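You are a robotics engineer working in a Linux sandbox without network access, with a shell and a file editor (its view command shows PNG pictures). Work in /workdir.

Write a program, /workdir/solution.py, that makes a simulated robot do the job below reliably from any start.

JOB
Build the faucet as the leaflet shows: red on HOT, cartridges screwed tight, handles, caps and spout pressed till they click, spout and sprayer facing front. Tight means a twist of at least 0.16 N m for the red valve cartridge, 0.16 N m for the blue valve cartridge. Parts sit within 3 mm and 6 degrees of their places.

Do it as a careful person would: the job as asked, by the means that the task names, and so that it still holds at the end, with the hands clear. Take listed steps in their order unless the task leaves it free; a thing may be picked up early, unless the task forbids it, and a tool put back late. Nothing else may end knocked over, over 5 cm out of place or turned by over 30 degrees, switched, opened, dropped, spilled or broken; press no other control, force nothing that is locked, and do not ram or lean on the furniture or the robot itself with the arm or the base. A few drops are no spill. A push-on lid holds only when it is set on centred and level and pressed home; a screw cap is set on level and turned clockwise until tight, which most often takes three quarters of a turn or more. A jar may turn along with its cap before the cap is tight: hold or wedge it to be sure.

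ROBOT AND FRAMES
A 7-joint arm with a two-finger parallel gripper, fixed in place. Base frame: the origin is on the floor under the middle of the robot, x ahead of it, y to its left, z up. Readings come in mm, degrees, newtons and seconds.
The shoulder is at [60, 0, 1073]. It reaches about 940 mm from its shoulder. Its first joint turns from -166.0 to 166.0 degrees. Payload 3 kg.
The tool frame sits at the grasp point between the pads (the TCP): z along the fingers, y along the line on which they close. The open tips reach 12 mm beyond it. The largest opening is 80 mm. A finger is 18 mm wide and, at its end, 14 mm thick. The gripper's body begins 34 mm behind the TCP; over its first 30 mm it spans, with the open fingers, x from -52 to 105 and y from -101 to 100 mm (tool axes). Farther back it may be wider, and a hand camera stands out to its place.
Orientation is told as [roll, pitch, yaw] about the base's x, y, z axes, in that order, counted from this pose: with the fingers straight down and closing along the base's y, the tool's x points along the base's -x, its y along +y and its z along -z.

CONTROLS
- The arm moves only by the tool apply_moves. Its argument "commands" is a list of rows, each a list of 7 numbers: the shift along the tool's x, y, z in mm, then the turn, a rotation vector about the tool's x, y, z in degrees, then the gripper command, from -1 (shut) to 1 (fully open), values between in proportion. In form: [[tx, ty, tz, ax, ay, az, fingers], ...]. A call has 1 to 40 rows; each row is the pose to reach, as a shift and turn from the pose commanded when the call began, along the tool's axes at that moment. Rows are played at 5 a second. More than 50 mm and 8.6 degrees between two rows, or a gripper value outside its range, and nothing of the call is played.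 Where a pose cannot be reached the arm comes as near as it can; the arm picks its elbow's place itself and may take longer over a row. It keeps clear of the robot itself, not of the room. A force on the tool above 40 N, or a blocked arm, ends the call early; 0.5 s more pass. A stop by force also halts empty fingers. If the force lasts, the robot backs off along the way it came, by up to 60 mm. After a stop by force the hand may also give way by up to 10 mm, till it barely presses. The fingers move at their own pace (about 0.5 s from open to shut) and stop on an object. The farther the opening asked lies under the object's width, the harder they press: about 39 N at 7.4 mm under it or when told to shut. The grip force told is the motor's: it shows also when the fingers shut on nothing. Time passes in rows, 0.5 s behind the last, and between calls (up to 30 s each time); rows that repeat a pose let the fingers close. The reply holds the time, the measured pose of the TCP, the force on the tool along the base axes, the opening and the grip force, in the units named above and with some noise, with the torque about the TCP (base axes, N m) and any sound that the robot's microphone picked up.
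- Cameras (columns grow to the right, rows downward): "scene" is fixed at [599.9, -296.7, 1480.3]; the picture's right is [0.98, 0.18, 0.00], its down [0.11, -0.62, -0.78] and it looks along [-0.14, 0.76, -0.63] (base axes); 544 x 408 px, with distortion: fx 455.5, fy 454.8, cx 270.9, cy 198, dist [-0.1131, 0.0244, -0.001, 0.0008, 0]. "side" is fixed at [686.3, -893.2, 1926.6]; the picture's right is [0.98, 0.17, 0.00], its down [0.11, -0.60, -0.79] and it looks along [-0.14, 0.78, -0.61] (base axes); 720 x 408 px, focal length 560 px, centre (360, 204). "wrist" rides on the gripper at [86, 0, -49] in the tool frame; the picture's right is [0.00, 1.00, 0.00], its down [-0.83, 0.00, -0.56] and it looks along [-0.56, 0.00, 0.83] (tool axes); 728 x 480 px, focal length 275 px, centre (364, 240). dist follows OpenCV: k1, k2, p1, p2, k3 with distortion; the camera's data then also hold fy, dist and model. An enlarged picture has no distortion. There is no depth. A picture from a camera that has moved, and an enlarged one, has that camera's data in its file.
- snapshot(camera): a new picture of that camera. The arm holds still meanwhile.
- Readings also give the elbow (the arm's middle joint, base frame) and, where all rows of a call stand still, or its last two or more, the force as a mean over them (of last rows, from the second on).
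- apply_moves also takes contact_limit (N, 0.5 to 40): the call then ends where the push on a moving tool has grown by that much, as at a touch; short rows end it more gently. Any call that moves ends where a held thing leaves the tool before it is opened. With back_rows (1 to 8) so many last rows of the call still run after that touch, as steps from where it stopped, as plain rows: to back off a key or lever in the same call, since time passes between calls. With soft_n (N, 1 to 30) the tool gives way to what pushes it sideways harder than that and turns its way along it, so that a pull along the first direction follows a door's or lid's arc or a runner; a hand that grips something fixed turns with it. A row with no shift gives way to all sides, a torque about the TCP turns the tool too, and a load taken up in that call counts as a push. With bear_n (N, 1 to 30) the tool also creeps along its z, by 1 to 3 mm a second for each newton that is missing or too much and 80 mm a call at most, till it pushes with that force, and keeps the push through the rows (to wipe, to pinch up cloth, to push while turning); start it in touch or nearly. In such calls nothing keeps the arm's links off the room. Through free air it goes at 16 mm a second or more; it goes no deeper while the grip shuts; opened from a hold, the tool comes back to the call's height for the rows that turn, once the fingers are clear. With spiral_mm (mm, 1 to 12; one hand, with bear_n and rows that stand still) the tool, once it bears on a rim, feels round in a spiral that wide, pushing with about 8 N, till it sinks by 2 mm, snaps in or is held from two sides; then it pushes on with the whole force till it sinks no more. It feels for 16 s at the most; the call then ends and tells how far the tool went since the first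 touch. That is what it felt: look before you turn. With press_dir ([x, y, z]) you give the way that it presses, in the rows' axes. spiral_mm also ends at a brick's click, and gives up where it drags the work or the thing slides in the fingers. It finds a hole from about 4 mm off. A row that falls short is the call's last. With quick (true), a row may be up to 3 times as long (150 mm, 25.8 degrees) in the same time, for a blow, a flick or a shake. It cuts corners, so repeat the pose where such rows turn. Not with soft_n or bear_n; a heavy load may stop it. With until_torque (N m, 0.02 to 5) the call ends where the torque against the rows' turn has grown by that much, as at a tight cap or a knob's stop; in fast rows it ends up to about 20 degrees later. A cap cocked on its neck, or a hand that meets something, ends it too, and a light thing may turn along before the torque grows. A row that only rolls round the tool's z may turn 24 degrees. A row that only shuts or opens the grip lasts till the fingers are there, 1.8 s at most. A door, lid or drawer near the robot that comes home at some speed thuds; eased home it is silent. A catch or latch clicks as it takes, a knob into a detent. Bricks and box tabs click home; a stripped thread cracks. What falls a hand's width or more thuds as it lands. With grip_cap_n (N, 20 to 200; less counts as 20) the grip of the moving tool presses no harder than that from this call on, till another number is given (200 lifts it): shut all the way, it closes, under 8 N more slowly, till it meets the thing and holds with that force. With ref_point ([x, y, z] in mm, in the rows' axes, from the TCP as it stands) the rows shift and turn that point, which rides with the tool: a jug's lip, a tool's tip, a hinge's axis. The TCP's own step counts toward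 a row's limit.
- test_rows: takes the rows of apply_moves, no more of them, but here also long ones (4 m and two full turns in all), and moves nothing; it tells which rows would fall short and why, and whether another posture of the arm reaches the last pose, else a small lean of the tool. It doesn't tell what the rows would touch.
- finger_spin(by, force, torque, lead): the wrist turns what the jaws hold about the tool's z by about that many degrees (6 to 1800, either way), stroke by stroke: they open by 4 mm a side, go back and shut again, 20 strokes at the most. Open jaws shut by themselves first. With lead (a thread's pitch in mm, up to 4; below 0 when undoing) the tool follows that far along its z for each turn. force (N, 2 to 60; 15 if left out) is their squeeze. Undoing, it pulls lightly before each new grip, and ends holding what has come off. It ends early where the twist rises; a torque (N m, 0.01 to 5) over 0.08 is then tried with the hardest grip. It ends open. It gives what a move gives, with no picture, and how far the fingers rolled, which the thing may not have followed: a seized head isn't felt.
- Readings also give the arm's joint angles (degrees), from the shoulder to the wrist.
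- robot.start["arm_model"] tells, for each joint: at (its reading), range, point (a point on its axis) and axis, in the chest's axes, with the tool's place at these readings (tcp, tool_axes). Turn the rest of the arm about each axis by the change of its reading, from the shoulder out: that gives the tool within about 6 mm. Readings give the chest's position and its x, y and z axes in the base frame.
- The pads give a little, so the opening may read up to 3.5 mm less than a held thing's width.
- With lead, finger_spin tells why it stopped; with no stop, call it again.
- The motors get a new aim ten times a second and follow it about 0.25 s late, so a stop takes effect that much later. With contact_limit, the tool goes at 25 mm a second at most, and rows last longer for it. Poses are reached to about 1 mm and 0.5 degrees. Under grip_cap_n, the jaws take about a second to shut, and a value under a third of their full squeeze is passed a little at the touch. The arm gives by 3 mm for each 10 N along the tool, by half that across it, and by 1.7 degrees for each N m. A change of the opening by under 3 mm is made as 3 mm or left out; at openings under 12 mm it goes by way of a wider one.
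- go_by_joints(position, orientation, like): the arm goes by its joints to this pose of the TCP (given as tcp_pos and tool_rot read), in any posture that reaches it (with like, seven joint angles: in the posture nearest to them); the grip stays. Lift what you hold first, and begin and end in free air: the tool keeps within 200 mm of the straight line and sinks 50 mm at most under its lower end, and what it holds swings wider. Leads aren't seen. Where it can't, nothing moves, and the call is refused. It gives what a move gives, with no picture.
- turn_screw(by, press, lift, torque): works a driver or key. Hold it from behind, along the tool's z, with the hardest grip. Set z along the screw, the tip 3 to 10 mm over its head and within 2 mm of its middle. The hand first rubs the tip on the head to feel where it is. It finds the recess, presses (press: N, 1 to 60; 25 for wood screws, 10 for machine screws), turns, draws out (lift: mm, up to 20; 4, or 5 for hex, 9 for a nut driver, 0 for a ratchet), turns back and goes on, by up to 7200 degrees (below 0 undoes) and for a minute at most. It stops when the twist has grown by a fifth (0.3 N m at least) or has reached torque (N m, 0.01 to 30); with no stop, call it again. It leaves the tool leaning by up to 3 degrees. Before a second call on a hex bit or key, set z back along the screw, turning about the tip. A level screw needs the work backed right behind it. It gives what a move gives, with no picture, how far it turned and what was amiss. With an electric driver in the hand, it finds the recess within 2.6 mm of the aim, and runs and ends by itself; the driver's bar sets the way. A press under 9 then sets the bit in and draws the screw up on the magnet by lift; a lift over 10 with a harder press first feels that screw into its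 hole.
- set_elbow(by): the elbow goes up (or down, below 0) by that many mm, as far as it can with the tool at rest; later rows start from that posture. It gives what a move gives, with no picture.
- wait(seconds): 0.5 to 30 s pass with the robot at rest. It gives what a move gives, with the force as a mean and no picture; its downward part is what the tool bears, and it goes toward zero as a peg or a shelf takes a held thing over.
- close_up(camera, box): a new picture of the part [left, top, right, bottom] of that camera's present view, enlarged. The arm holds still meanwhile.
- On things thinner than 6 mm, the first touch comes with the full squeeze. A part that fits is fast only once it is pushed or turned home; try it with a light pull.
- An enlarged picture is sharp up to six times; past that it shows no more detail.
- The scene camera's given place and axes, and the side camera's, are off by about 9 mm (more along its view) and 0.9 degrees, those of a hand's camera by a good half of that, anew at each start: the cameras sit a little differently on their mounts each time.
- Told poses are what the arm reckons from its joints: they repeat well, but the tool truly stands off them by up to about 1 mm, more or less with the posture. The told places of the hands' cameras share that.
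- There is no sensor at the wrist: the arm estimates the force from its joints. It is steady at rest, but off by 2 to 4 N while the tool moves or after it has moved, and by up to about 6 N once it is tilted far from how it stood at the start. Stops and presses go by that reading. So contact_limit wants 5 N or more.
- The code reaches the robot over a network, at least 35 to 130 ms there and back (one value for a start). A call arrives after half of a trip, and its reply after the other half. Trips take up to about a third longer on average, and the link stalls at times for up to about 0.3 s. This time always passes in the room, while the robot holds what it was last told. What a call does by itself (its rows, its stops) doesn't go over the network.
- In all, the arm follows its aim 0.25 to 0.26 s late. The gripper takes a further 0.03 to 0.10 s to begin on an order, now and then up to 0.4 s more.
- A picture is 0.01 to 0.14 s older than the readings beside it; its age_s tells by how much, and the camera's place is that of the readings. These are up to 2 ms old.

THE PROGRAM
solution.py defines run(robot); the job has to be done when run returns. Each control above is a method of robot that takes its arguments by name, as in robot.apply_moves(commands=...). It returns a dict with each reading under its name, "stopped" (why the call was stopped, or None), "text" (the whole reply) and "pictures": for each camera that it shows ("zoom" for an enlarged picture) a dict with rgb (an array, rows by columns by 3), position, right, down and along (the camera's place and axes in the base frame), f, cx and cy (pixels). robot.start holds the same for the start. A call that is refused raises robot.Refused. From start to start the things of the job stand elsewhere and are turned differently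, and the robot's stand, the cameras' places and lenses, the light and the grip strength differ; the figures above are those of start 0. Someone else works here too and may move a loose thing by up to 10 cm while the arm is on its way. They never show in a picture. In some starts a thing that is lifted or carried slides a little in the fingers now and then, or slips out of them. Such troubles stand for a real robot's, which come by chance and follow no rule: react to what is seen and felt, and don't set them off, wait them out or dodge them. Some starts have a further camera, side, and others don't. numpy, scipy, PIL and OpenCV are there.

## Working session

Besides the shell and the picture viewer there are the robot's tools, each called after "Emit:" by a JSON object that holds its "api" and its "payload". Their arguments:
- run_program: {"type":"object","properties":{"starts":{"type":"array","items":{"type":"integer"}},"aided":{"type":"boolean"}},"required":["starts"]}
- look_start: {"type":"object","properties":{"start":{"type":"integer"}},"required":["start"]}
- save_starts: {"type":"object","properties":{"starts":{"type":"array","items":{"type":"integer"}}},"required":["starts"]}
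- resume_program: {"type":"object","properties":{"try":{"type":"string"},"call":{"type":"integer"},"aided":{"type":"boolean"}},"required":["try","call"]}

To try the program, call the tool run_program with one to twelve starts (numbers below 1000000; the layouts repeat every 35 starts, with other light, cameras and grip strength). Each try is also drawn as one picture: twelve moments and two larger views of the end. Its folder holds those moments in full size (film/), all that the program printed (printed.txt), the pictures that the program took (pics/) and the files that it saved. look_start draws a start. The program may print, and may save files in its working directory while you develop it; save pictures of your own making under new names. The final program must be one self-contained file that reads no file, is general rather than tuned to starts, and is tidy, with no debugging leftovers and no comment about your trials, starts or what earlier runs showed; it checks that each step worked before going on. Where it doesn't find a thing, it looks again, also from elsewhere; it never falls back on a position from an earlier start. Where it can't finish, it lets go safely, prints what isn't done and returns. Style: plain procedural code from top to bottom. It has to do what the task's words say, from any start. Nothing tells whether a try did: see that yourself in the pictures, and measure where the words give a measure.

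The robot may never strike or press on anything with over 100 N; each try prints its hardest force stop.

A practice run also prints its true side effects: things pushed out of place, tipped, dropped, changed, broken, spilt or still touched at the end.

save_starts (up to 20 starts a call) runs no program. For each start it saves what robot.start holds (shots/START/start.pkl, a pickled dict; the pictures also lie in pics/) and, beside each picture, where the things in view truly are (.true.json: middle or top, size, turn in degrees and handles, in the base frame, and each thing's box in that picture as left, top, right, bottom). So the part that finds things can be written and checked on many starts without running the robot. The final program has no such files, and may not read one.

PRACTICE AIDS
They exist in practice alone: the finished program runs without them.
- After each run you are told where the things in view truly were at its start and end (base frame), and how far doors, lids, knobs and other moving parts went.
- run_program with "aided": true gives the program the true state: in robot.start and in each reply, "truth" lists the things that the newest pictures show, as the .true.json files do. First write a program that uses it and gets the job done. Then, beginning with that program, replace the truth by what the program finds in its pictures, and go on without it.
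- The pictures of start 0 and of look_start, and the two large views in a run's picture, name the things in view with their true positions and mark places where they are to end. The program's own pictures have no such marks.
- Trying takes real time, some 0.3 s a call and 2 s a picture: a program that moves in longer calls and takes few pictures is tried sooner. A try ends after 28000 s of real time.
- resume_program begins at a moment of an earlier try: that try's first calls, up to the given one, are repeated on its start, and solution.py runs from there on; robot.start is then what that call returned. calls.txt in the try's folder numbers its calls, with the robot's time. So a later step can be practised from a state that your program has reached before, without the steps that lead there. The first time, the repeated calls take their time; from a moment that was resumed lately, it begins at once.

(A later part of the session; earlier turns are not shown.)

View /tmp/m.png

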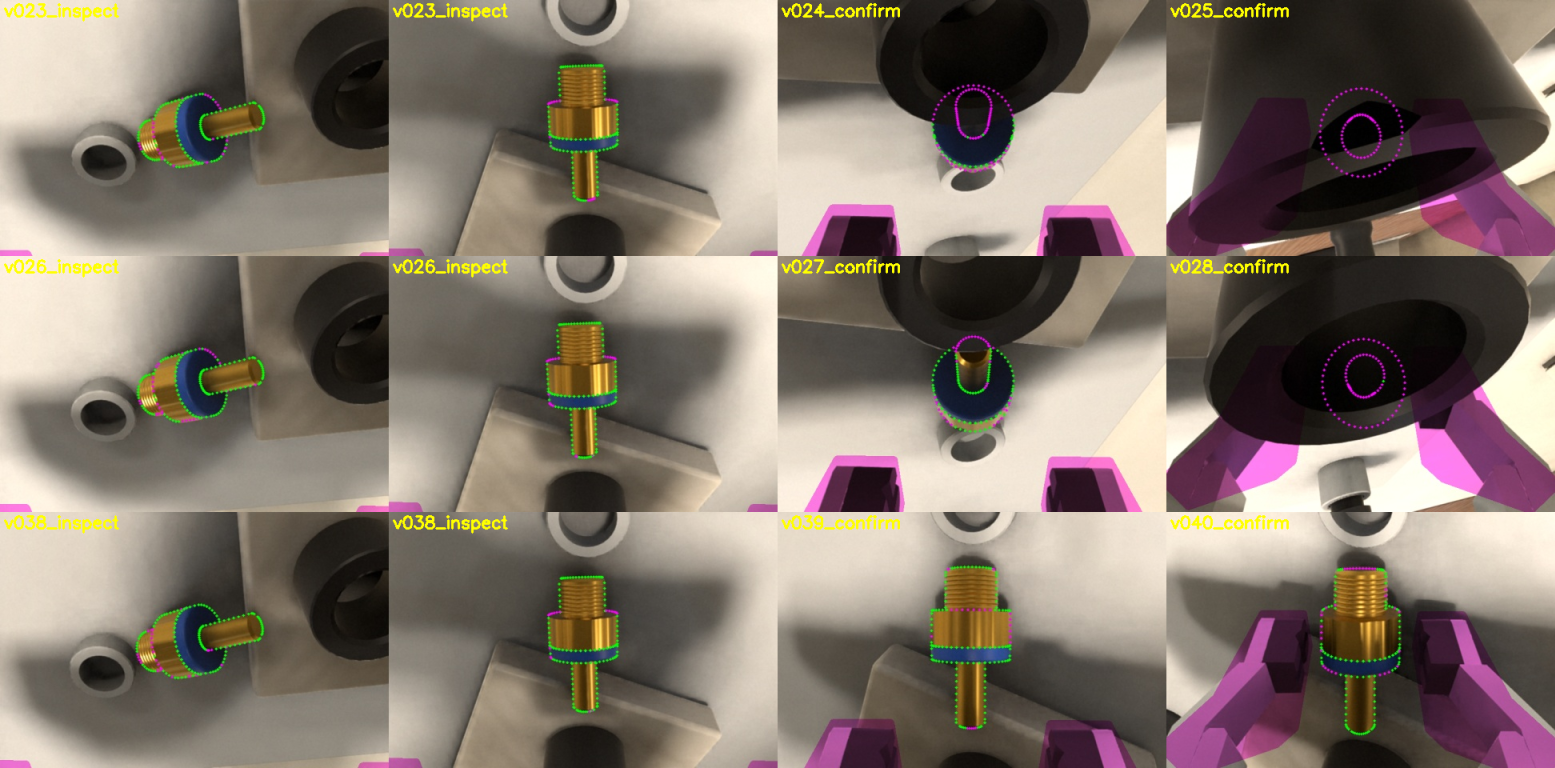

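```bash
cd /workdir; wc -l src/*.py; cat src/e_look.py
```

```text
  406 src/a_vision.py
  194 src/b_find.py
  362 src/c_plan.py
  135 src/d_move.py
  301 src/e_look.py
  379 src/f_job.py
   42 src/z_dev.py
 1819 total
# ---------------------------------------------------------------- looking

def look(job, point=None, size=0, name='wrist'):
    """A view of a camera without the hand, enlarged to a ball round a point if one is given."""
    lens = job['lenses'][name]
    if point is None:
        picture = job['robot'].snapshot(camera=name)['pictures'][name]
    else:
        place, rot = chain(job['tool'] if name == 'wrist' else (np.zeros(3), np.eye(3)), lens['pose'])
        pixel, depth = project(dict(lens, place=place, axes=rot.T), point)
        half = lens['frame'] * np.clip(size * lens['f'] / depth / lens['frame'][1], 1 / 12, 1 / 2)
        pixel = np.clip(pixel, half, lens['frame'] - half)
        box = np.round(np.r_[pixel - half, pixel + half]).astype(int).tolist()
        picture = job['robot'].close_up(camera=name, box=box)['pictures']['zoom']
    balls = hand_balls(job['reading']['grip_width']) + [0, 0, 0, 0.7 if name == 'wrist' else 3]
    fingers, palm = balls[:-len(PALM)], balls[-len(PALM):]
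    groups = [fingers[(fingers[:, 1] * side > 0) & (abs(fingers[:, 2] - z) < 16)] for side in (1, -1) for z in (0, -25)]
    groups += [palm[palm[:, 2] > -100], palm[palm[:, 2] < -100]] if name != 'wrist' else []
    groups = [np.c_[point_of(job['tool'], group[:, :3]), group[:, 3]] for group in groups]
    return screened(dict(make_view(picture, lens['mount']), tool=job['tool']), groups)


def viewpoints(job, point, size, but=()):
    """Two tool poses from which the hand camera sees a ball round a point from different sides."""
    eye, axes = job['lenses']['wrist']['pose']
    poses, costs = [], []
    for yaw in range(-90, 181, 30):
        for tilt in (0, -15):
            for distance in np.array([125, 180, 250, 330]) + 1.2 * size:
                for off in (0, 18):
                    rot = pointing(bearing_of(point) + yaw, tilt)
                    poses.append((point - rot @ (eye + distance * turn([0, off, 0]) @ axes[:, 2]), rot))
                    costs.append(0.12 * distance + 0.03 * abs(yaw) + 0.2 * off)
    blocks = obstacles(job, but)
    costs = costs + 2 * strain_of(poses, load_balls(job) + [0, 0, 0, 12], obstacles(job))
    rays = np.array([point_of(pose, eye) for pose in poses]) - point
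    if but:
        sight = point + rays[:, None] * np.linspace(0.2, 1, 16)[:, None]
        costs += np.maximum(25 - gaps(sight, blocks[2:]).min(1), 0)
    first = costs.argmin()
    second = (costs + np.maximum(50 - np.array([angle_between(ray, rays[first]) for ray in rays]), 0)).argmin()
    if not np.isfinite(costs[first]):
        raise Trouble('there is no place to look from')
    return [poses[first], poses[second]]


def look_round(job, point, size, but=()):
    views = []
    for pose in viewpoints(job, point, size, but):
        travel(job, pose)
        views.append(look(job, point, size + 22))
    return views


def scan(job, stations):
    """Whole views from stations (bearing, radius, height, tilt), raised where something is in the way."""
    views = []
    for bearing, radius, height, tilt in stations:
        poses = [(at_bearing(bearing, radius - lift / 3, height + lift), pointing(bearing, tilt))
                 for lift in (0, 50, 100, 170)]
        free = np.isfinite(strain_of(poses, load_balls(job) + [0, 0, 0, 20], obstacles(job)))
        if free.any():
            travel(job, poses[free.argmax()])
            views.append(behind(look(job), [in_hand(job)] if job['held'] else []))
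    return views


def in_hand(job):
    return dict(job['held'], pose=chain(job['tool'], job['held']['pose']))


def calibrate(job, body):
    """Fits the hand camera's mount, and the body with it, to close views from several sides; None if they disagree."""
    post = point_of(body, (POST, 0, 45))
    views = []
    for yaw, tilt, height in ((-90, 0, 150), (-30, -25, 140), (0, 20, 230), (40, -20, 200), (90, 15, 140)):
        radius = min(radius_of(post) - 20, 700 - 3 * max(tilt, 0))
        rot = pointing(bearing_of(post) + yaw, tilt)
        high, low = ((at_bearing(bearing_of(post), radius, body[0][2] + z), rot) for z in (290, height))
        for pose in (shifted(job['tool'], (high[0][2] - job['tool'][0][2]) * UP), high, low):
            travel(job, pose)
        views.append(look(job, post, 120))
    go(job, high, 32)
    pose, score = fit(BODY, body, views, (8, 8, 8, 0, 0, 2), (12, 10, 8, 5, 3, 2, 1.2, 1),
                      mount_slack=(6, 6, 6, 0.6, 0.6, 0.6))
    log('calibrate', pose[0].round(1), round(score, 2), views[0]['mount'].round(2))  # dev
    return pose if score > 0.35 else None


def first_look(job):
    """Finds the body and the board on the table that the scene camera looks at, and calibrates the hand camera."""
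    place, rot = job['lenses']['scene']['pose']
    bearing = bearing_of(place + rot[:, 2] * (750 - place[2]) / rot[2, 2])
    set_fingers(job, 80)
    go(job, shifted(job['tool'], max(1110 - job['tool'][0][2], 0) * UP), 32)
    for offset, radius in ((0, 390), (12, 480), (-45, 420), (45, 420)):
        job['lenses']['wrist']['mount'][:] = 0
        frame = at_bearing(bearing + offset, 620, 750), yawed(bearing + offset - 90)
        views = scan(job, [(bearing + offset + side, radius, 1110, -5) for side in (-30, -5, 20)])
        body = find_body(views, frame, BODY)
        body = body and calibrate(job, body)
        if body:
            views += scan(job, far_stations(body))
            # The brass parts look alike from both ends; the holder and the dots tell which way round the body is.
            job['body'] = max((body, chain(body, (np.array([2. * POST, 0, 0]), yawed(180)))),
                              key=lambda pose: fit(BODY, pose, views, (0,) * 6, (3,))[1])
            job['board'] = find_board(views, job['body'])
            return views
    raise Trouble('the faucet body is not to be seen')


def far_stations(body):
    return [(bearing_of(body[0]) + side, min(radius_of(body[0]), 680) - 30, 1060, 0) for side in (20, 0, -20)]


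def list_parts(job, views, refuted=()):
    """Replaces the list of loose things by what the views show, but for finds that a closer look has refuted."""
    wanted = [kind for kind, _ in STEPS[len(job['built']):]]
    if job['held']:
        del wanted[[kind is job['held']['kind'] for kind in wanted].index(True)]
    levels = (-3,) if job['surveys'] == 0 else (-12, 0, 22, 36)
    kept = [thing for thing in job['things'] if still_there(thing, views)]
    if job['surveys'] and job['surveys'] % 2 == 0:
        # Every other time the dark assembly is left out of the views, since it can outweigh a dark part beside it.
        views = [behind(view, [dict(kind=dict(shape=assembly(job) + DECK), pose=job['body'])]) for view in views]
    volume = carve(views, shifted(job['board'], 40 * job['board'][1][:, 1]), 580, 272, np.arange(-12, 228, LAYER))
    blank(volume, body_blocks(assembly(job), job['body']))
    job['things'] = find_parts(views, volume, wanted, kept, refuted, levels)
    job['surveys'] += 1
    log_things(job)  # dev


def survey(job, refuted=()):
    """Looks over the whole board again, each time from somewhat different places."""
    bearing = bearing_of(job['board'][0]) + (0, 9, -9)[job['surveys'] % 3]
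    stations = [(bearing + side, (390, 450, 420)[job['surveys'] % 3], 1090, 0) for side in (-32, 0, 32)]
    if not job['held']:
        set_fingers(job, 80)
    views = scan(job, stations + far_stations(job['body']))
    body, score = fit(assembly(job), job['body'], views, (1, 1, 0, 0, 0, 0.3), (4, 3))
    if score < 0.35 or max(apart(body, job['body'])) > 2:
        body = find_body(views, job['board'], assembly(job))
        if body is None:
            raise Trouble('the faucet body is not to be seen')
        job['body'] = np.r_[body[0][:2], job['body'][0][2]], body[1]
        list_parts(job, views, refuted)
        measure_body(job)
    else:
        list_parts(job, views, refuted)


def firm_shape(job):
    """The assembly with edges only on the parts that have no play."""
    shape = list(BODY)
    for kind, x in job['built']:
        shape += moved(plain(kind['shape']) if kind['joint'] == 'loose' else kind['shape'], [x, 0, kind['home']])
    return shape


def measure_body(job):
    """Corrects the body's pose from close views of both its ends."""
    views = [view for x in (HOT, COLD) for view in look_round(job, point_of(job['body'], (x, 0, 60)), 70)]
    if job['held']:
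        views = [behind(view, [in_hand(dict(job, tool=view['tool']))]) for view in views]
    job['body'] = fit(firm_shape(job), job['body'], views, (5, 5, 0, 0, 0, 2), (6, 4, 3, 2, 1.2))[0]
    log('measure_body', job['body'][0].round(1))  # dev


def unhidden(job, view, thing):
    """The view without what other loose things in front of this one hide."""
    depth = project(view, middle_of(thing))[1]
    return behind(view, [other for other in job['things'] if other is not thing
                         and project(view, point_of(other['pose'], other['kind']['skin']))[1].mean() < depth])


def fit_loose(kind, views, guesses):
    """The best fit of a loose part from the guesses, with its score."""
    best = guesses[0], 0
    for guess in guesses:
        if best[1] < 0.75:
            best = max(best, refit(kind, guess, views, (9, 6, 4, 2.5, 1.5)), key=lambda found: found[1])
    pose, score = best
    if kind['round']:
        middle, axis = point_of(pose, kind['middle']), pose[1][:, 2]
        if angle_between(axis, UP) < 12:
            flat = fit(kind['shape'], (middle - kind['middle'], np.eye(3)), views, (3, 3, 3, 0, 0, 0), (3, 2, 1.5))
            pose, score = flat if flat[1] > score - 0.06 else best
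        # With one of its cross axes level, a round part offers grasps whose fingers are level too.
        axis = pose[1][:, 2]
        level = unit(np.cross(UP, axis if abs(axis[2]) < 0.999 else pose[0] - SHOULDER))
        level = unit(level - axis * (level @ axis))
        pose = pose[0], np.array([np.cross(level, axis), level, axis]).T
    return pose, score


def rivals_of(kind):
    """The other kinds of round part that a round one might be taken for."""
    kinds = {each['name']: each for each, _ in STEPS if each['round'] and kind['round'] and each is not kind}
    return [each for each in kinds.values() if abs(each['width'] - kind['width']) < 2]


def inspect(job, thing):
    """Corrects a loose thing's pose from two close views, and tells whether it is there and no other kind of part."""
    kind, middle = thing['kind'], middle_of(thing)
    set_fingers(job, 80)
    views = [unhidden(job, view, thing) for view in look_round(job, middle, kind['size'], [thing])]
    if kind['round']:
        rots = [rot for way in ('upright', 'lying') for rot, _ in stances_of(kind, way)]
        rots += [yawed(yaw) @ turn([0, 28, 0]) for yaw in range(0, 360, 90)]
    else:
        rots = [thing['pose'][1] @ yawed(roll) for roll in (range(30, 360, 30) if kind is SPRAYER else (-12, 12))]
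    pose, score = fit_loose(kind, views, [thing['pose']] + [(middle - rot @ kind['middle'], rot) for rot in rots])
    log_fit(job, 'inspect', dict(thing, pose=pose), views, score, pose[1][:, 2].round(2))  # dev
    if score < 0.36:
        return False
    middle, rots = point_of(pose, kind['middle']), [pose[1]] + (rots[:1] if score > 0.6 else rots)
    for rival in rivals_of(kind):
        if fit_loose(rival, views, [(middle - rot @ rival['middle'], rot) for rot in rots])[1] > score + 0.03:
            log('   rival wins', rival['name'])  # dev
            return False
    # The collar is the same either way up.
    flipped = kind is COLLAR and pose[1][2, 2] < -0.3
    thing['pose'] = chain(pose, (2 * kind['middle'], turn([0, 180, 0]))) if flipped else pose
    return True


def confirm(job, thing):
    """Checks in a new view that the thing is still where it was seen."""
    kind = thing['kind']
    view = unhidden(job, look(job, middle_of(thing), kind['size'] + 15), thing)
    pose, score = fit(kind['shape'], thing['pose'], [view], (1.5, 1.5, 0.5, 1, 1, 1), (4, 2.5, 1.5), kind['middle'])
    log_fit(job, 'confirm', dict(thing, pose=pose), [view], score)  # dev
    if score < 0.25 or np.linalg.norm(point_of(pose, kind['middle']) - middle_of(thing)) > 3.5:
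        raise Trouble(f"the {kind['name']} is no longer where it was seen")


def measure_hold(job, views):
    """Corrects the pose of the held part in the hand; it may have slid or swung between the pads."""
    held, tool = job['held'], job['tool']
    kind, known = held['kind'], held.get('known', held['pose'])
    slack = (2, 0.3, 2, 0.7, 3, 0.7) if kind['round'] else (2, 0.4, 2, 2, 3, 1.5)
    reaches = (6, 4, 2.5, 1.5, 1, 0.8) if kind['size'] > 20 else (3, 2, 1.5, 1, 0.8)
    down = unit(-tool[1][2] * [1, 0, 1])
    slides = [0 * down, 7 * down, 14 * down, 21 * down, 6 * down[::-1] * [1, 0, -1], 6 * down[::-1] * [-1, 0, 1]]
    tilts = (0, 10, -10, 22, -22) if kind['round'] else (0, 5, -5, 12, -12, 22, -22)
    guesses = [(slide, tilt, False) for tilt in tilts for slide in slides]
    # In a gleam, a black part can look lighter than what is behind it.
    guesses.insert(1, (0 * down, 0, kind['round']))
    best = held['pose'], 0
    for slide, tilt, glossy in guesses:
        if best[1] < 0.8 * held['score']:
            guess = chain(tool, chain((slide, turn([0, tilt, 0])), known))
            pose, score = fit(kind['shape'], guess, [dict(view, glossy=glossy) for view in views], slack, reaches,
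                              inverse(known)[0], tool[1])
            pose = chain(inverse(tool), pose)
            score -= 0.1 * any((*slide, tilt, glossy)) + 0.1 * apart(pose, known)[1] / kind['size']
            best = max(best, (pose, score), key=lambda found: found[1])
    log('   hold moved', np.round(apart(best[0], held['pose']), 1))  # dev
    if best[1] > (0.32 if kind['round'] else 0.2):
        # Later fits start from the first one, unless the part has plainly slid, so that their errors don't add up.
        stays = 'known' in held and max(apart(best[0], known)) < 7
        held.update(pose=best[0], score=min(best[1], 0.7), known=known if stays else best[0])
    log_fit(job, 'hold', in_hand(job), views, best[1])  # dev


def measure_site(job, view, x):
    """Corrects the body's position from a close view of one of its places, and tells whether it shows there."""
    shape = [piece for piece in firm_shape(job) if piece['at'][0] == x]
    pose, score = fit(shape, job['body'], [view], (1.5, 1.5, 0, 0, 0, 0), (4, 2.5, 1.5, 1, 0.8))
    log('   site moved', (pose[0] - job['body'][0]).round(2), round(score, 2))  # dev
    log_view('site', shape, pose, [view])  # dev
    there = score > 0.25 and apart(pose, job['body'])[0] < 4
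    job['body'] = pose if there else job['body']
    return there


def scene_views(job, point):
    """An enlarged view of the scene camera, aligned on the body, or none where the body doesn't show well."""
    view = look(job, point, 170, 'scene')
    score = fit(firm_shape(job), job['body'], [behind(view, [in_hand(job)])], (0,) * 6, (4, 3, 2, 1.5),
                mount_slack=(2, 2, 2, 0.1, 0.1, 0.1))[1]
    log('   scene', round(score, 2))  # dev
    return [view] if score > 0.35 else []


def seated(job, thing, x, height):
    """Whether a close view shows the part upright at its place on the body, at a height and facing front."""
    kind = thing['kind']
    home = chain(job['body'], (np.array([x, 0, height]), np.eye(3)))
    shape = kind['shape'] + moved(plain([piece for piece in assembly(job) if piece['at'][0] == x]), [-x, 0, -height])
    views = [look(job, point_of(home, kind['middle']), kind['size'] + 15)]
    for wide in (False, True):
        views += look_round(job, point_of(home, kind['middle']), kind['size']) if wide else []
        pose, score = fit(shape, home, views, (0.7, 0.7, 3, 1, 1, 3), (5, 3, 2, 1.2))
        off, rot = chain(inverse(home), pose)
        log_fit(job, 'seated', dict(thing, pose=pose), views, score, off.round(1), turn_of(rot).round(1))  # dev
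        tilt = angle_between(rot[:, 2], UP) if kind['round'] else apart(pose, home)[1]
        shows = score > (0.15 if wide and kind['joint'] == 'loose' else 0.3)
        if shows and np.hypot(*off[:2]) < 2.8 and abs(off[2]) < 2.6 and tilt < 5:
            return True
    return False
```

```bash
cd /workdir; cat src/f_job.py
```

```text
# ---------------------------------------------------------------- handling parts

def locate(job, kind, x):
    """The loose part of a kind that is nearest to its place, freshly seen."""
    refuted = []
    for tries in range(11):
        if tries == 2:
            # A part that slipped out over its place may have fallen right onto it.
            job['things'].append(dict(kind=kind, pose=home_site(kind, job['body'], x)['pose'], score=0, rise=50))
        elif tries:
            survey(job, refuted[-2:] if tries % 3 != 1 else [])
        things = [thing for thing in job['things'] if thing['kind'] is kind]
        place = point_of(job['body'], (x, 0, 0))
        thing = min(things, key=lambda each: np.linalg.norm(each['pose'][0] - place), default=None)
        if thing and not inspect(job, thing):
            job['things'] = [other for other in job['things'] if other is not thing]
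            refuted.append(thing)
        elif thing:
            job['rear'] = max(REAR, point_of(chain(inverse(job['board']), thing['pose']), kind['skin'])[:, 1].max() + 8)
            foot = point_of(inverse(job['body']), thing['pose'][0])
            thing['on_body'] = np.hypot(foot[0] - x, foot[1]) < 8 and thing['pose'][1][2, 2] > 0.9
            thing['rise'] = max(kind['hover'] - foot[2], 12) if thing['on_body'] else 50
            return thing
    raise Lost(f"the {kind['name']} is not to be seen")


def in_stand(job, thing):
    place, rot = thing['pose']
    return not thing['kind']['round'] and rot[2, 2] > 0.98 and place[2] < job['board'][0][2] + 10


def spare_sites(job, kind, x, blocks):
    """Where a part can be left to be taken anew: on the board, and a tall one also turned at its place."""
    lying = stances_of(kind, 'lying')
    if kind['round']:
        return board_sites(kind, job['board'], blocks, stances_of(kind, 'upright') + lying[:12:2])
    turned = [home_site(kind, job['body'], x, yaw) for yaw in range(30, 360, 30)]
    return turned + board_sites(kind, job['board'], blocks, lying[::5])


def plan_direct(job, thing, x, blocks, whim=0):
    return plan_move(thing, [home_site(thing['kind'], job['body'], x)], blocks, whim)


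def plan_step(job, thing, x, whim):
    """How to take a part to its place: at once, or else by way of a pose in which it is taken anew."""
    kind, blocks = thing['kind'], obstacles(job, [thing])
    plans = [plan_direct(job, thing, x, blocks, whim)]
    if plans[0]['cost'] > 140 + whim:
        sites = spare_sites(job, kind, x, blocks)
        upright = [dict(site, cost=100) for site in sites if site['pose'][1][2, 2] > 0.9]
        plans.append(plan_move(thing, sites, blocks, whim, [home_site(kind, job['body'], x)] + upright[::2]))
        if in_stand(job, thing):
            plans.append(plan_swing(thing, blocks,
                                    lambda pose: 30 + plan_direct(job, dict(thing, pose=pose), x, blocks)['cost']))
    return min(plans, key=lambda plan: plan['cost'])


def take(job, thing, grasp):
    """Grips a thing and lifts it. Gives False, with the hand free again, if it sits fast on the body."""
    kind = thing['kind']
    goal = chain(thing['pose'], grasp['pose'])
    set_fingers(job, grasp['width'] + 2 * GAP)
    travel(job, backed(goal, APPROACH))
    confirm(job, thing)
    go(job, backed(goal, 30), 8)
    go(job, goal, 4, contact_limit=9)
    confirm(job, thing)
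    set_fingers(job, 0)
    if not (grasp['width'] - 5 if grasp['exact'] else 5) < job['reading']['grip_width'] < grasp['width'] + 5:
        raise Trouble(f"the fingers did not close on the {kind['name']}")
    place, rot = chain(inverse(job['tool']), thing['pose'])
    if kind['round'] and grasp['exact']:
        level = swing(rot[:, 2], rot[:, 2] * [1, 0, 1])
        place, rot = level @ place * [1, 0, 1], level @ rot
    job['things'] = [other for other in job['things'] if other is not thing]
    job['held'] = dict(grasp, kind=kind, pose=(place, rot), score=0.6)
    if thing['on_body'] and play(job, line(job['tool'], shifted(job['tool'], 6 * UP), 0.6), contact_limit=9):
        release(job)
        return False
    go(job, shifted(goal, thing['rise'] * UP), 8)
    if grasp['exact']:
        measure_hold(job, [look(job, middle_of(in_hand(job)) - 8 * UP, kind['size'] + 16)])
    return True


def release(job):
    """Opens the fingers and draws them off the part."""
    thing = dict(in_hand(job), rise=50)
    job['held'] = None
    job['things'].append(thing)
    set_fingers(job, thing['width'] + 2 * GAP)
    go(job, backed(job['tool'], APPROACH), 10)


def placing(job, site, spins):
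    """The best tool pose that has the held part at a site, with its cost; a round part may be spun about its axis."""
    kind, (place, rot) = job['held']['kind'], site['pose']
    rots = [rot]
    if kind['round']:
        now = in_hand(job)['pose'][1]
        rots = [turn(spin * rot[:, 2]) @ swing(now[:, 2], rot[:, 2]) @ now for spin in spins]
    poses = [chain((place, each), inverse(job['held']['pose'])) for each in rots]
    places, rots = (np.array([pose[i] for pose in poses]) for i in (0, 1))
    costs = stop_costs(job['held']['width'], places, rots, site['hover'], obstacles(job))
    return poses[costs.argmin()], costs.min()


def bring(job, site, extra):
    """Carries the held part over a site, extra higher than it is aimed from; gives the tool pose for its rest there."""
    goal, cost = placing(job, site, range(0, 360, 5))
    log('   placing cost', np.round(cost), 'lean', round(angle_between(goal[1][:, 2], -UP)))  # dev
    if not np.isfinite(cost):
        raise Trouble(f"the {job['held']['kind']['name']} can't be put down as it is held")
    travel(job, shifted(goal, (site['hover'] + extra) * UP))
    return goal


def aim(job, site):
    """Lines the held part up over its place on the body by sight, and gives the tool pose at which it has slid down."""
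    kind = job['held']['kind']
    on_body = chain(inverse(job['body']), site['pose'])
    for _ in range(6):
        foot = in_hand(job)['pose'][0]
        views = [look(job, (middle_of(in_hand(job)) + foot) / 2 - 14 * UP, max(kind['size'] + 12, 46))]
        found = measure_site(job, behind(views[0], [in_hand(job)]), site['x']) or body_stays(job)
        if found:
            measure_hold(job, views + (scene_views(job, foot) if not kind['round'] else []))
        else:
            draw_back(job)
            survey(job)
        site['pose'] = chain(job['body'], on_body)
        goal, cost = placing(job, site, [0])
        hover = shifted(goal, site['hover'] * UP)
        distance, angle = apart(hover, job['tool'])
        log('   aim', round(distance, 1), round(angle, 1), np.round(cost))  # dev
        if not found or angle > 6 or not np.isfinite(cost):
            bring(job, site, 0)
        elif distance > 4:
            go(job, hover, 8)
        else:
            return goal
    raise Trouble(f"the {kind['name']} could not be lined up")


def body_stays(job):
    """Whether a whole view shows the body where it is thought to be."""
    pose, score = fit(assembly(job), job['body'], [behind(look(job), [in_hand(job)])], (1, 1, 0, 0, 0, 0.3), (4, 3, 2))
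    log('   body stays', round(score, 2), np.round(apart(pose, job['body']), 1))  # dev
    return score > 0.3 and max(apart(pose, job['body'])) < 2


def lower(job, goal, site, feel):
    """Lets the held part down till it touches, feels for the fit if told to, and tells whether it slid to its rest."""
    def height():
        return job['tool'][0][2] - goal[0][2]

    def sink():
        heights = [height()]
        while heights[-1] > -20:
            heights.append(heights[-1] - (1 if heights[-1] < 3 or heights[-1] > site['entry'] - 3 else 2.5))
        log('   miss', (point_of(job['tool'], job['held']['pose'][0]) - point_of(goal, job['held']['pose'][0]))[:2].round(1))  # dev
        play(job, [shifted(job['tool'], (each - heights[0]) * UP) for each in heights[1:]], contact_limit=6)
        log('   sunk to', round(height(), 1), 'of', round(site['entry'], 1))  # dev

    close_in(job, shifted(goal, (site['entry'] + 3) * UP), job['held']['pose'][0])
    sink()
    if feel and height() > max(site['entry'] - 3, 2.5):
        bear(job, 6, 3, spiral_mm=1.5 + feel)
        sink()
    for _ in range(3):
        if 2 < height() < site['entry'] - 3:
            bear(job, 9, 12, soft_n=4)
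            log('   borne to', round(height(), 1))  # dev
    return height() < 2.5


def put(job, site):
    """Sets the held part at a site, presses it home where it has to click, and lets go. Tells whether it clicked."""
    kind = job['held']['kind']
    if site['x'] is None:
        goal = bring(job, site, 0)
        play(job, line(job['tool'], shifted(goal, -5 * UP), 1.5), contact_limit=6)
        release(job)
        return False
    # The hand comes in high, as the part may have slid down in the fingers on the way.
    bring(job, site, 14)
    for tries in range(5):
        goal = aim(job, site)
        job['snaps'] = 0
        if lower(job, goal, site, tries + kind['round']):
            for force in (16, 24, 30, 30) if site['final'] and kind['joint'] == 'click' else ():
                if not job['snaps']:
                    bear(job, force, 10)
            release(job)
            return job['snaps'] > 0
        go(job, shifted(job['tool'], (goal[0][2] + site['hover'] - job['tool'][0][2]) * UP), 6)
    raise Trouble(f"the {kind['name']} would not go down")


def screw(job, kind, x):
    """Turns a cartridge that stands in its seat, and tells whether it took the torque twice running."""
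    place = point_of(job['body'], kind['middle'] + [x, 0, kind['rest'] + 3])
    goal = place, pointing(bearing_of(place))
    set_fingers(job, kind['width'] + 2 * GAP)
    travel(job, backed(goal, APPROACH))
    close_in(job, goal, np.zeros(3), contact_limit=9)
    tight = 0
    for _ in range(6):
        if tight < 2:
            stopped = call(job, 'finger_spin', by=1200, force=15, torque=0.25, lead=2)
            tight = tight + 1 if 'torque asked' in str(stopped) else 0
    job['opening'] = job['reading']['grip_width']
    go(job, backed(job['tool'], APPROACH), 10)
    return tight == 2


def make_room(job, thing, x):
    """Swings the spout round in its stand where that eases the way to a thing, and tells whether it did."""
    spout = next((other for other in job['things'] if other['kind'] is SPOUT and in_stand(job, other)), None)
    if spout is None or spout is thing:
        return False
    others = obstacles(job, [thing, spout])

    def hardship(pose):
        blocks = others + (blocks_of(SPOUT['shape'], pose) if pose else [])
        by_stages = 130 + min(take_costs(grip, thing, blocks).min() for grip in grips_of(thing['kind']))
        return min(plan_direct(job, thing, x, blocks)['cost'], by_stages)

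    now = hardship(spout['pose'])
    if not hardship(None) < now - 80:
        return False
    spout = locate(job, SPOUT, POST)
    if not any(other is thing for other in job['things']):
        return True
    blocks = obstacles(job, [spout])
    plan = plan_swing(spout, blocks, lambda pose: hardship(pose)
                      + 0.2 * min(plan_direct(job, dict(spout, pose=pose), POST, blocks)['cost'], 160))
    log('   room', now, plan['cost'])  # dev
    if plan['cost'] < now:
        swivel(job, spout, plan)
    return plan['cost'] < now


def swivel(job, thing, plan):
    """Swings a tall part round in its stand."""
    log('   SWING', thing['kind']['name'], plan['angle'], round(plan['cost']))  # dev
    thing['rise'] = SWING_RISE
    take(job, thing, plan['grasp'])
    follow(job, [swung(job['tool'], plan['pivot'], angle) for angle in np.linspace(0, plan['angle'], 40)])
    play(job, line(job['tool'], shifted(job['tool'], -(SWING_RISE + 4) * UP), 1), contact_limit=6)
    release(job)


def set_aside(job):
    """Puts the held part down where it does no harm; at the worst just as it hangs from the upright hand."""
    kind, (place, rot), blocks = job['held']['kind'], job['held']['pose'], obstacles(job)
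    x = next(x for each, x in STEPS[len(job['built']):] + STEPS if each is kind)
    height = max(point_of((place, rot), kind['skin'])[:, 2].max(), 15) - place[2]
    hanging = board_sites(kind, job['board'], blocks, [(pointing(yaw) @ rot, height) for yaw in range(0, 360, 45)])
    sites = spare_sites(job, kind, x, blocks) + [dict(site, cost=300) for site in hanging]
    put(job, min(sites, key=lambda site: site['cost'] + placing(job, site, range(0, 360, 15))[1]))


def draw_back(job):
    """Takes the hand up out of the kit, and from far out also in towards the robot."""
    if not job['held']:
        set_fingers(job, max(job['opening'], min(job['reading']['grip_width'] + 2 * GAP, 80)))
    for _ in range(4):
        place, rot = job['tool']
        height, radius = place[2] - job['board'][0][2], radius_of(place)
        if height > 110 and radius > 620:
            radius = max(radius - 25, 620)
        goal = at_bearing(bearing_of(place), radius, place[2] + 60), rot
        if height < 260 and np.isfinite(strain_of([goal], load_balls(job), [])[0]):
            go(job, goal, 12)


def recover(job):
    """After trouble: frees the hand and looks at the board anew."""
    draw_back(job)
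    if job['held']:
        set_aside(job)
        draw_back(job)
    survey(job)


def build(job, kind, x):
    """Does one step of the leaflet and checks it."""
    why, failures = None, 0
    for _ in range(12):
        try:
            if why:
                recover(job)
                why = None
            unwind(job)
            thing = locate(job, kind, x)
            plan = plan_step(job, thing, x, 10 * failures)
            if plan['cost'] > 160 and make_room(job, thing, x):
                continue
            if not np.isfinite(plan['cost']):
                raise Trouble(f"the hand has no way to move the {kind['name']}")
            if 'angle' in plan:
                swivel(job, thing, plan)
                continue
            log_plan(thing, plan)  # dev
            fast = put(job, plan['site']) if take(job, thing, plan['grasp']) else True
            if not plan['site']['final']:
                continue
            if kind['joint'] == 'thread':
                fast = (fast or seated(job, thing, x, kind['rest'])) and screw(job, kind, x)
            if (fast or kind['joint'] == 'loose') and seated(job, thing, x, kind['home']):
                job['things'].pop()
                job['built'].append((kind, x))
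                return
            raise Trouble(f"the {kind['name']} is not home")
        except Trouble as trouble:
            log('TROUBLE', trouble)  # dev
            why, failures = trouble, failures + 1
    raise why or Trouble(f"the {kind['name']} did not get to its place")


# ---------------------------------------------------------------- the job

def new_job(robot):
    job = dict(robot=robot, held=None, body=None, board=None, things=[], built=[], lenses={}, snaps=0, surveys=0,
               rear=REAR, opening=min(robot.start['grip_width'], 80))
    note(job, robot.start)
    for name in ('wrist', 'scene'):
        view = make_view(robot.start['pictures'][name], np.zeros(6))
        pose = view['place'], view['axes'].T
        job['lenses'][name] = dict(pose=chain(inverse(job['tool']), pose) if name == 'wrist' else pose, f=view['f'],
                                   middle=view['middle'], mount=view['mount'],
                                   frame=np.array(view['clear'].shape[::-1]))
    return job


def align_scene_camera(job):
    """Fits the scene camera's mount to the body as the hand camera has measured it."""
    view = look(job, point_of(job['body'], (0, 0, 45)), 170, 'scene')
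    lens = job['lenses']['scene']
    fits = []
    for shift in [(x, y) for x in (0, -24, 24) for y in (0, -24, 24)]:
        lens['mount'][:] = *shift, 0, 0, 0, 0
        score = fit(BODY, job['body'], [view], (0,) * 6, (18, 14, 10, 6, 4, 2),
                    mount_slack=(8, 8, 12, 0.9, 0.9, 0.9))[1]
        fits.append((score, lens['mount'].tolist()))
    lens['mount'][:] = max(fits)[1]
    log('scene', round(max(fits)[0], 2), lens['mount'].round(1))  # dev


def let_go(job):
    """Ends with nothing in the hand and the hand clear of the kit."""
    try:
        if job['held']:
            draw_back(job)
            set_aside(job)
    except Trouble:
        if job['held']:
            play(job, line(job['tool'], shifted(job['tool'], -300 * UP), 4), contact_limit=7)
            release(job)
    set_fingers(job, max(job['opening'], 40))
    travel(job, high_station(job))


def run(robot):
    job = new_job(robot)
    try:
        list_parts(job, first_look(job))
        align_scene_camera(job)
        for kind, x in STEPS:
            log('=====', kind['name'], x, job['reading']['clock'])  # dev
            build(job, kind, x)
    except (Trouble, Lost, robot.Refused) as why:
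        print(f'Stopped: {why}. Not done:', ', '.join(kind['name'] for kind, _ in STEPS[len(job['built']):]))
    try:
        let_go(job)
    except (Trouble, robot.Refused) as why:
        print(f'The hand could not be drawn clear: {why}.')
```

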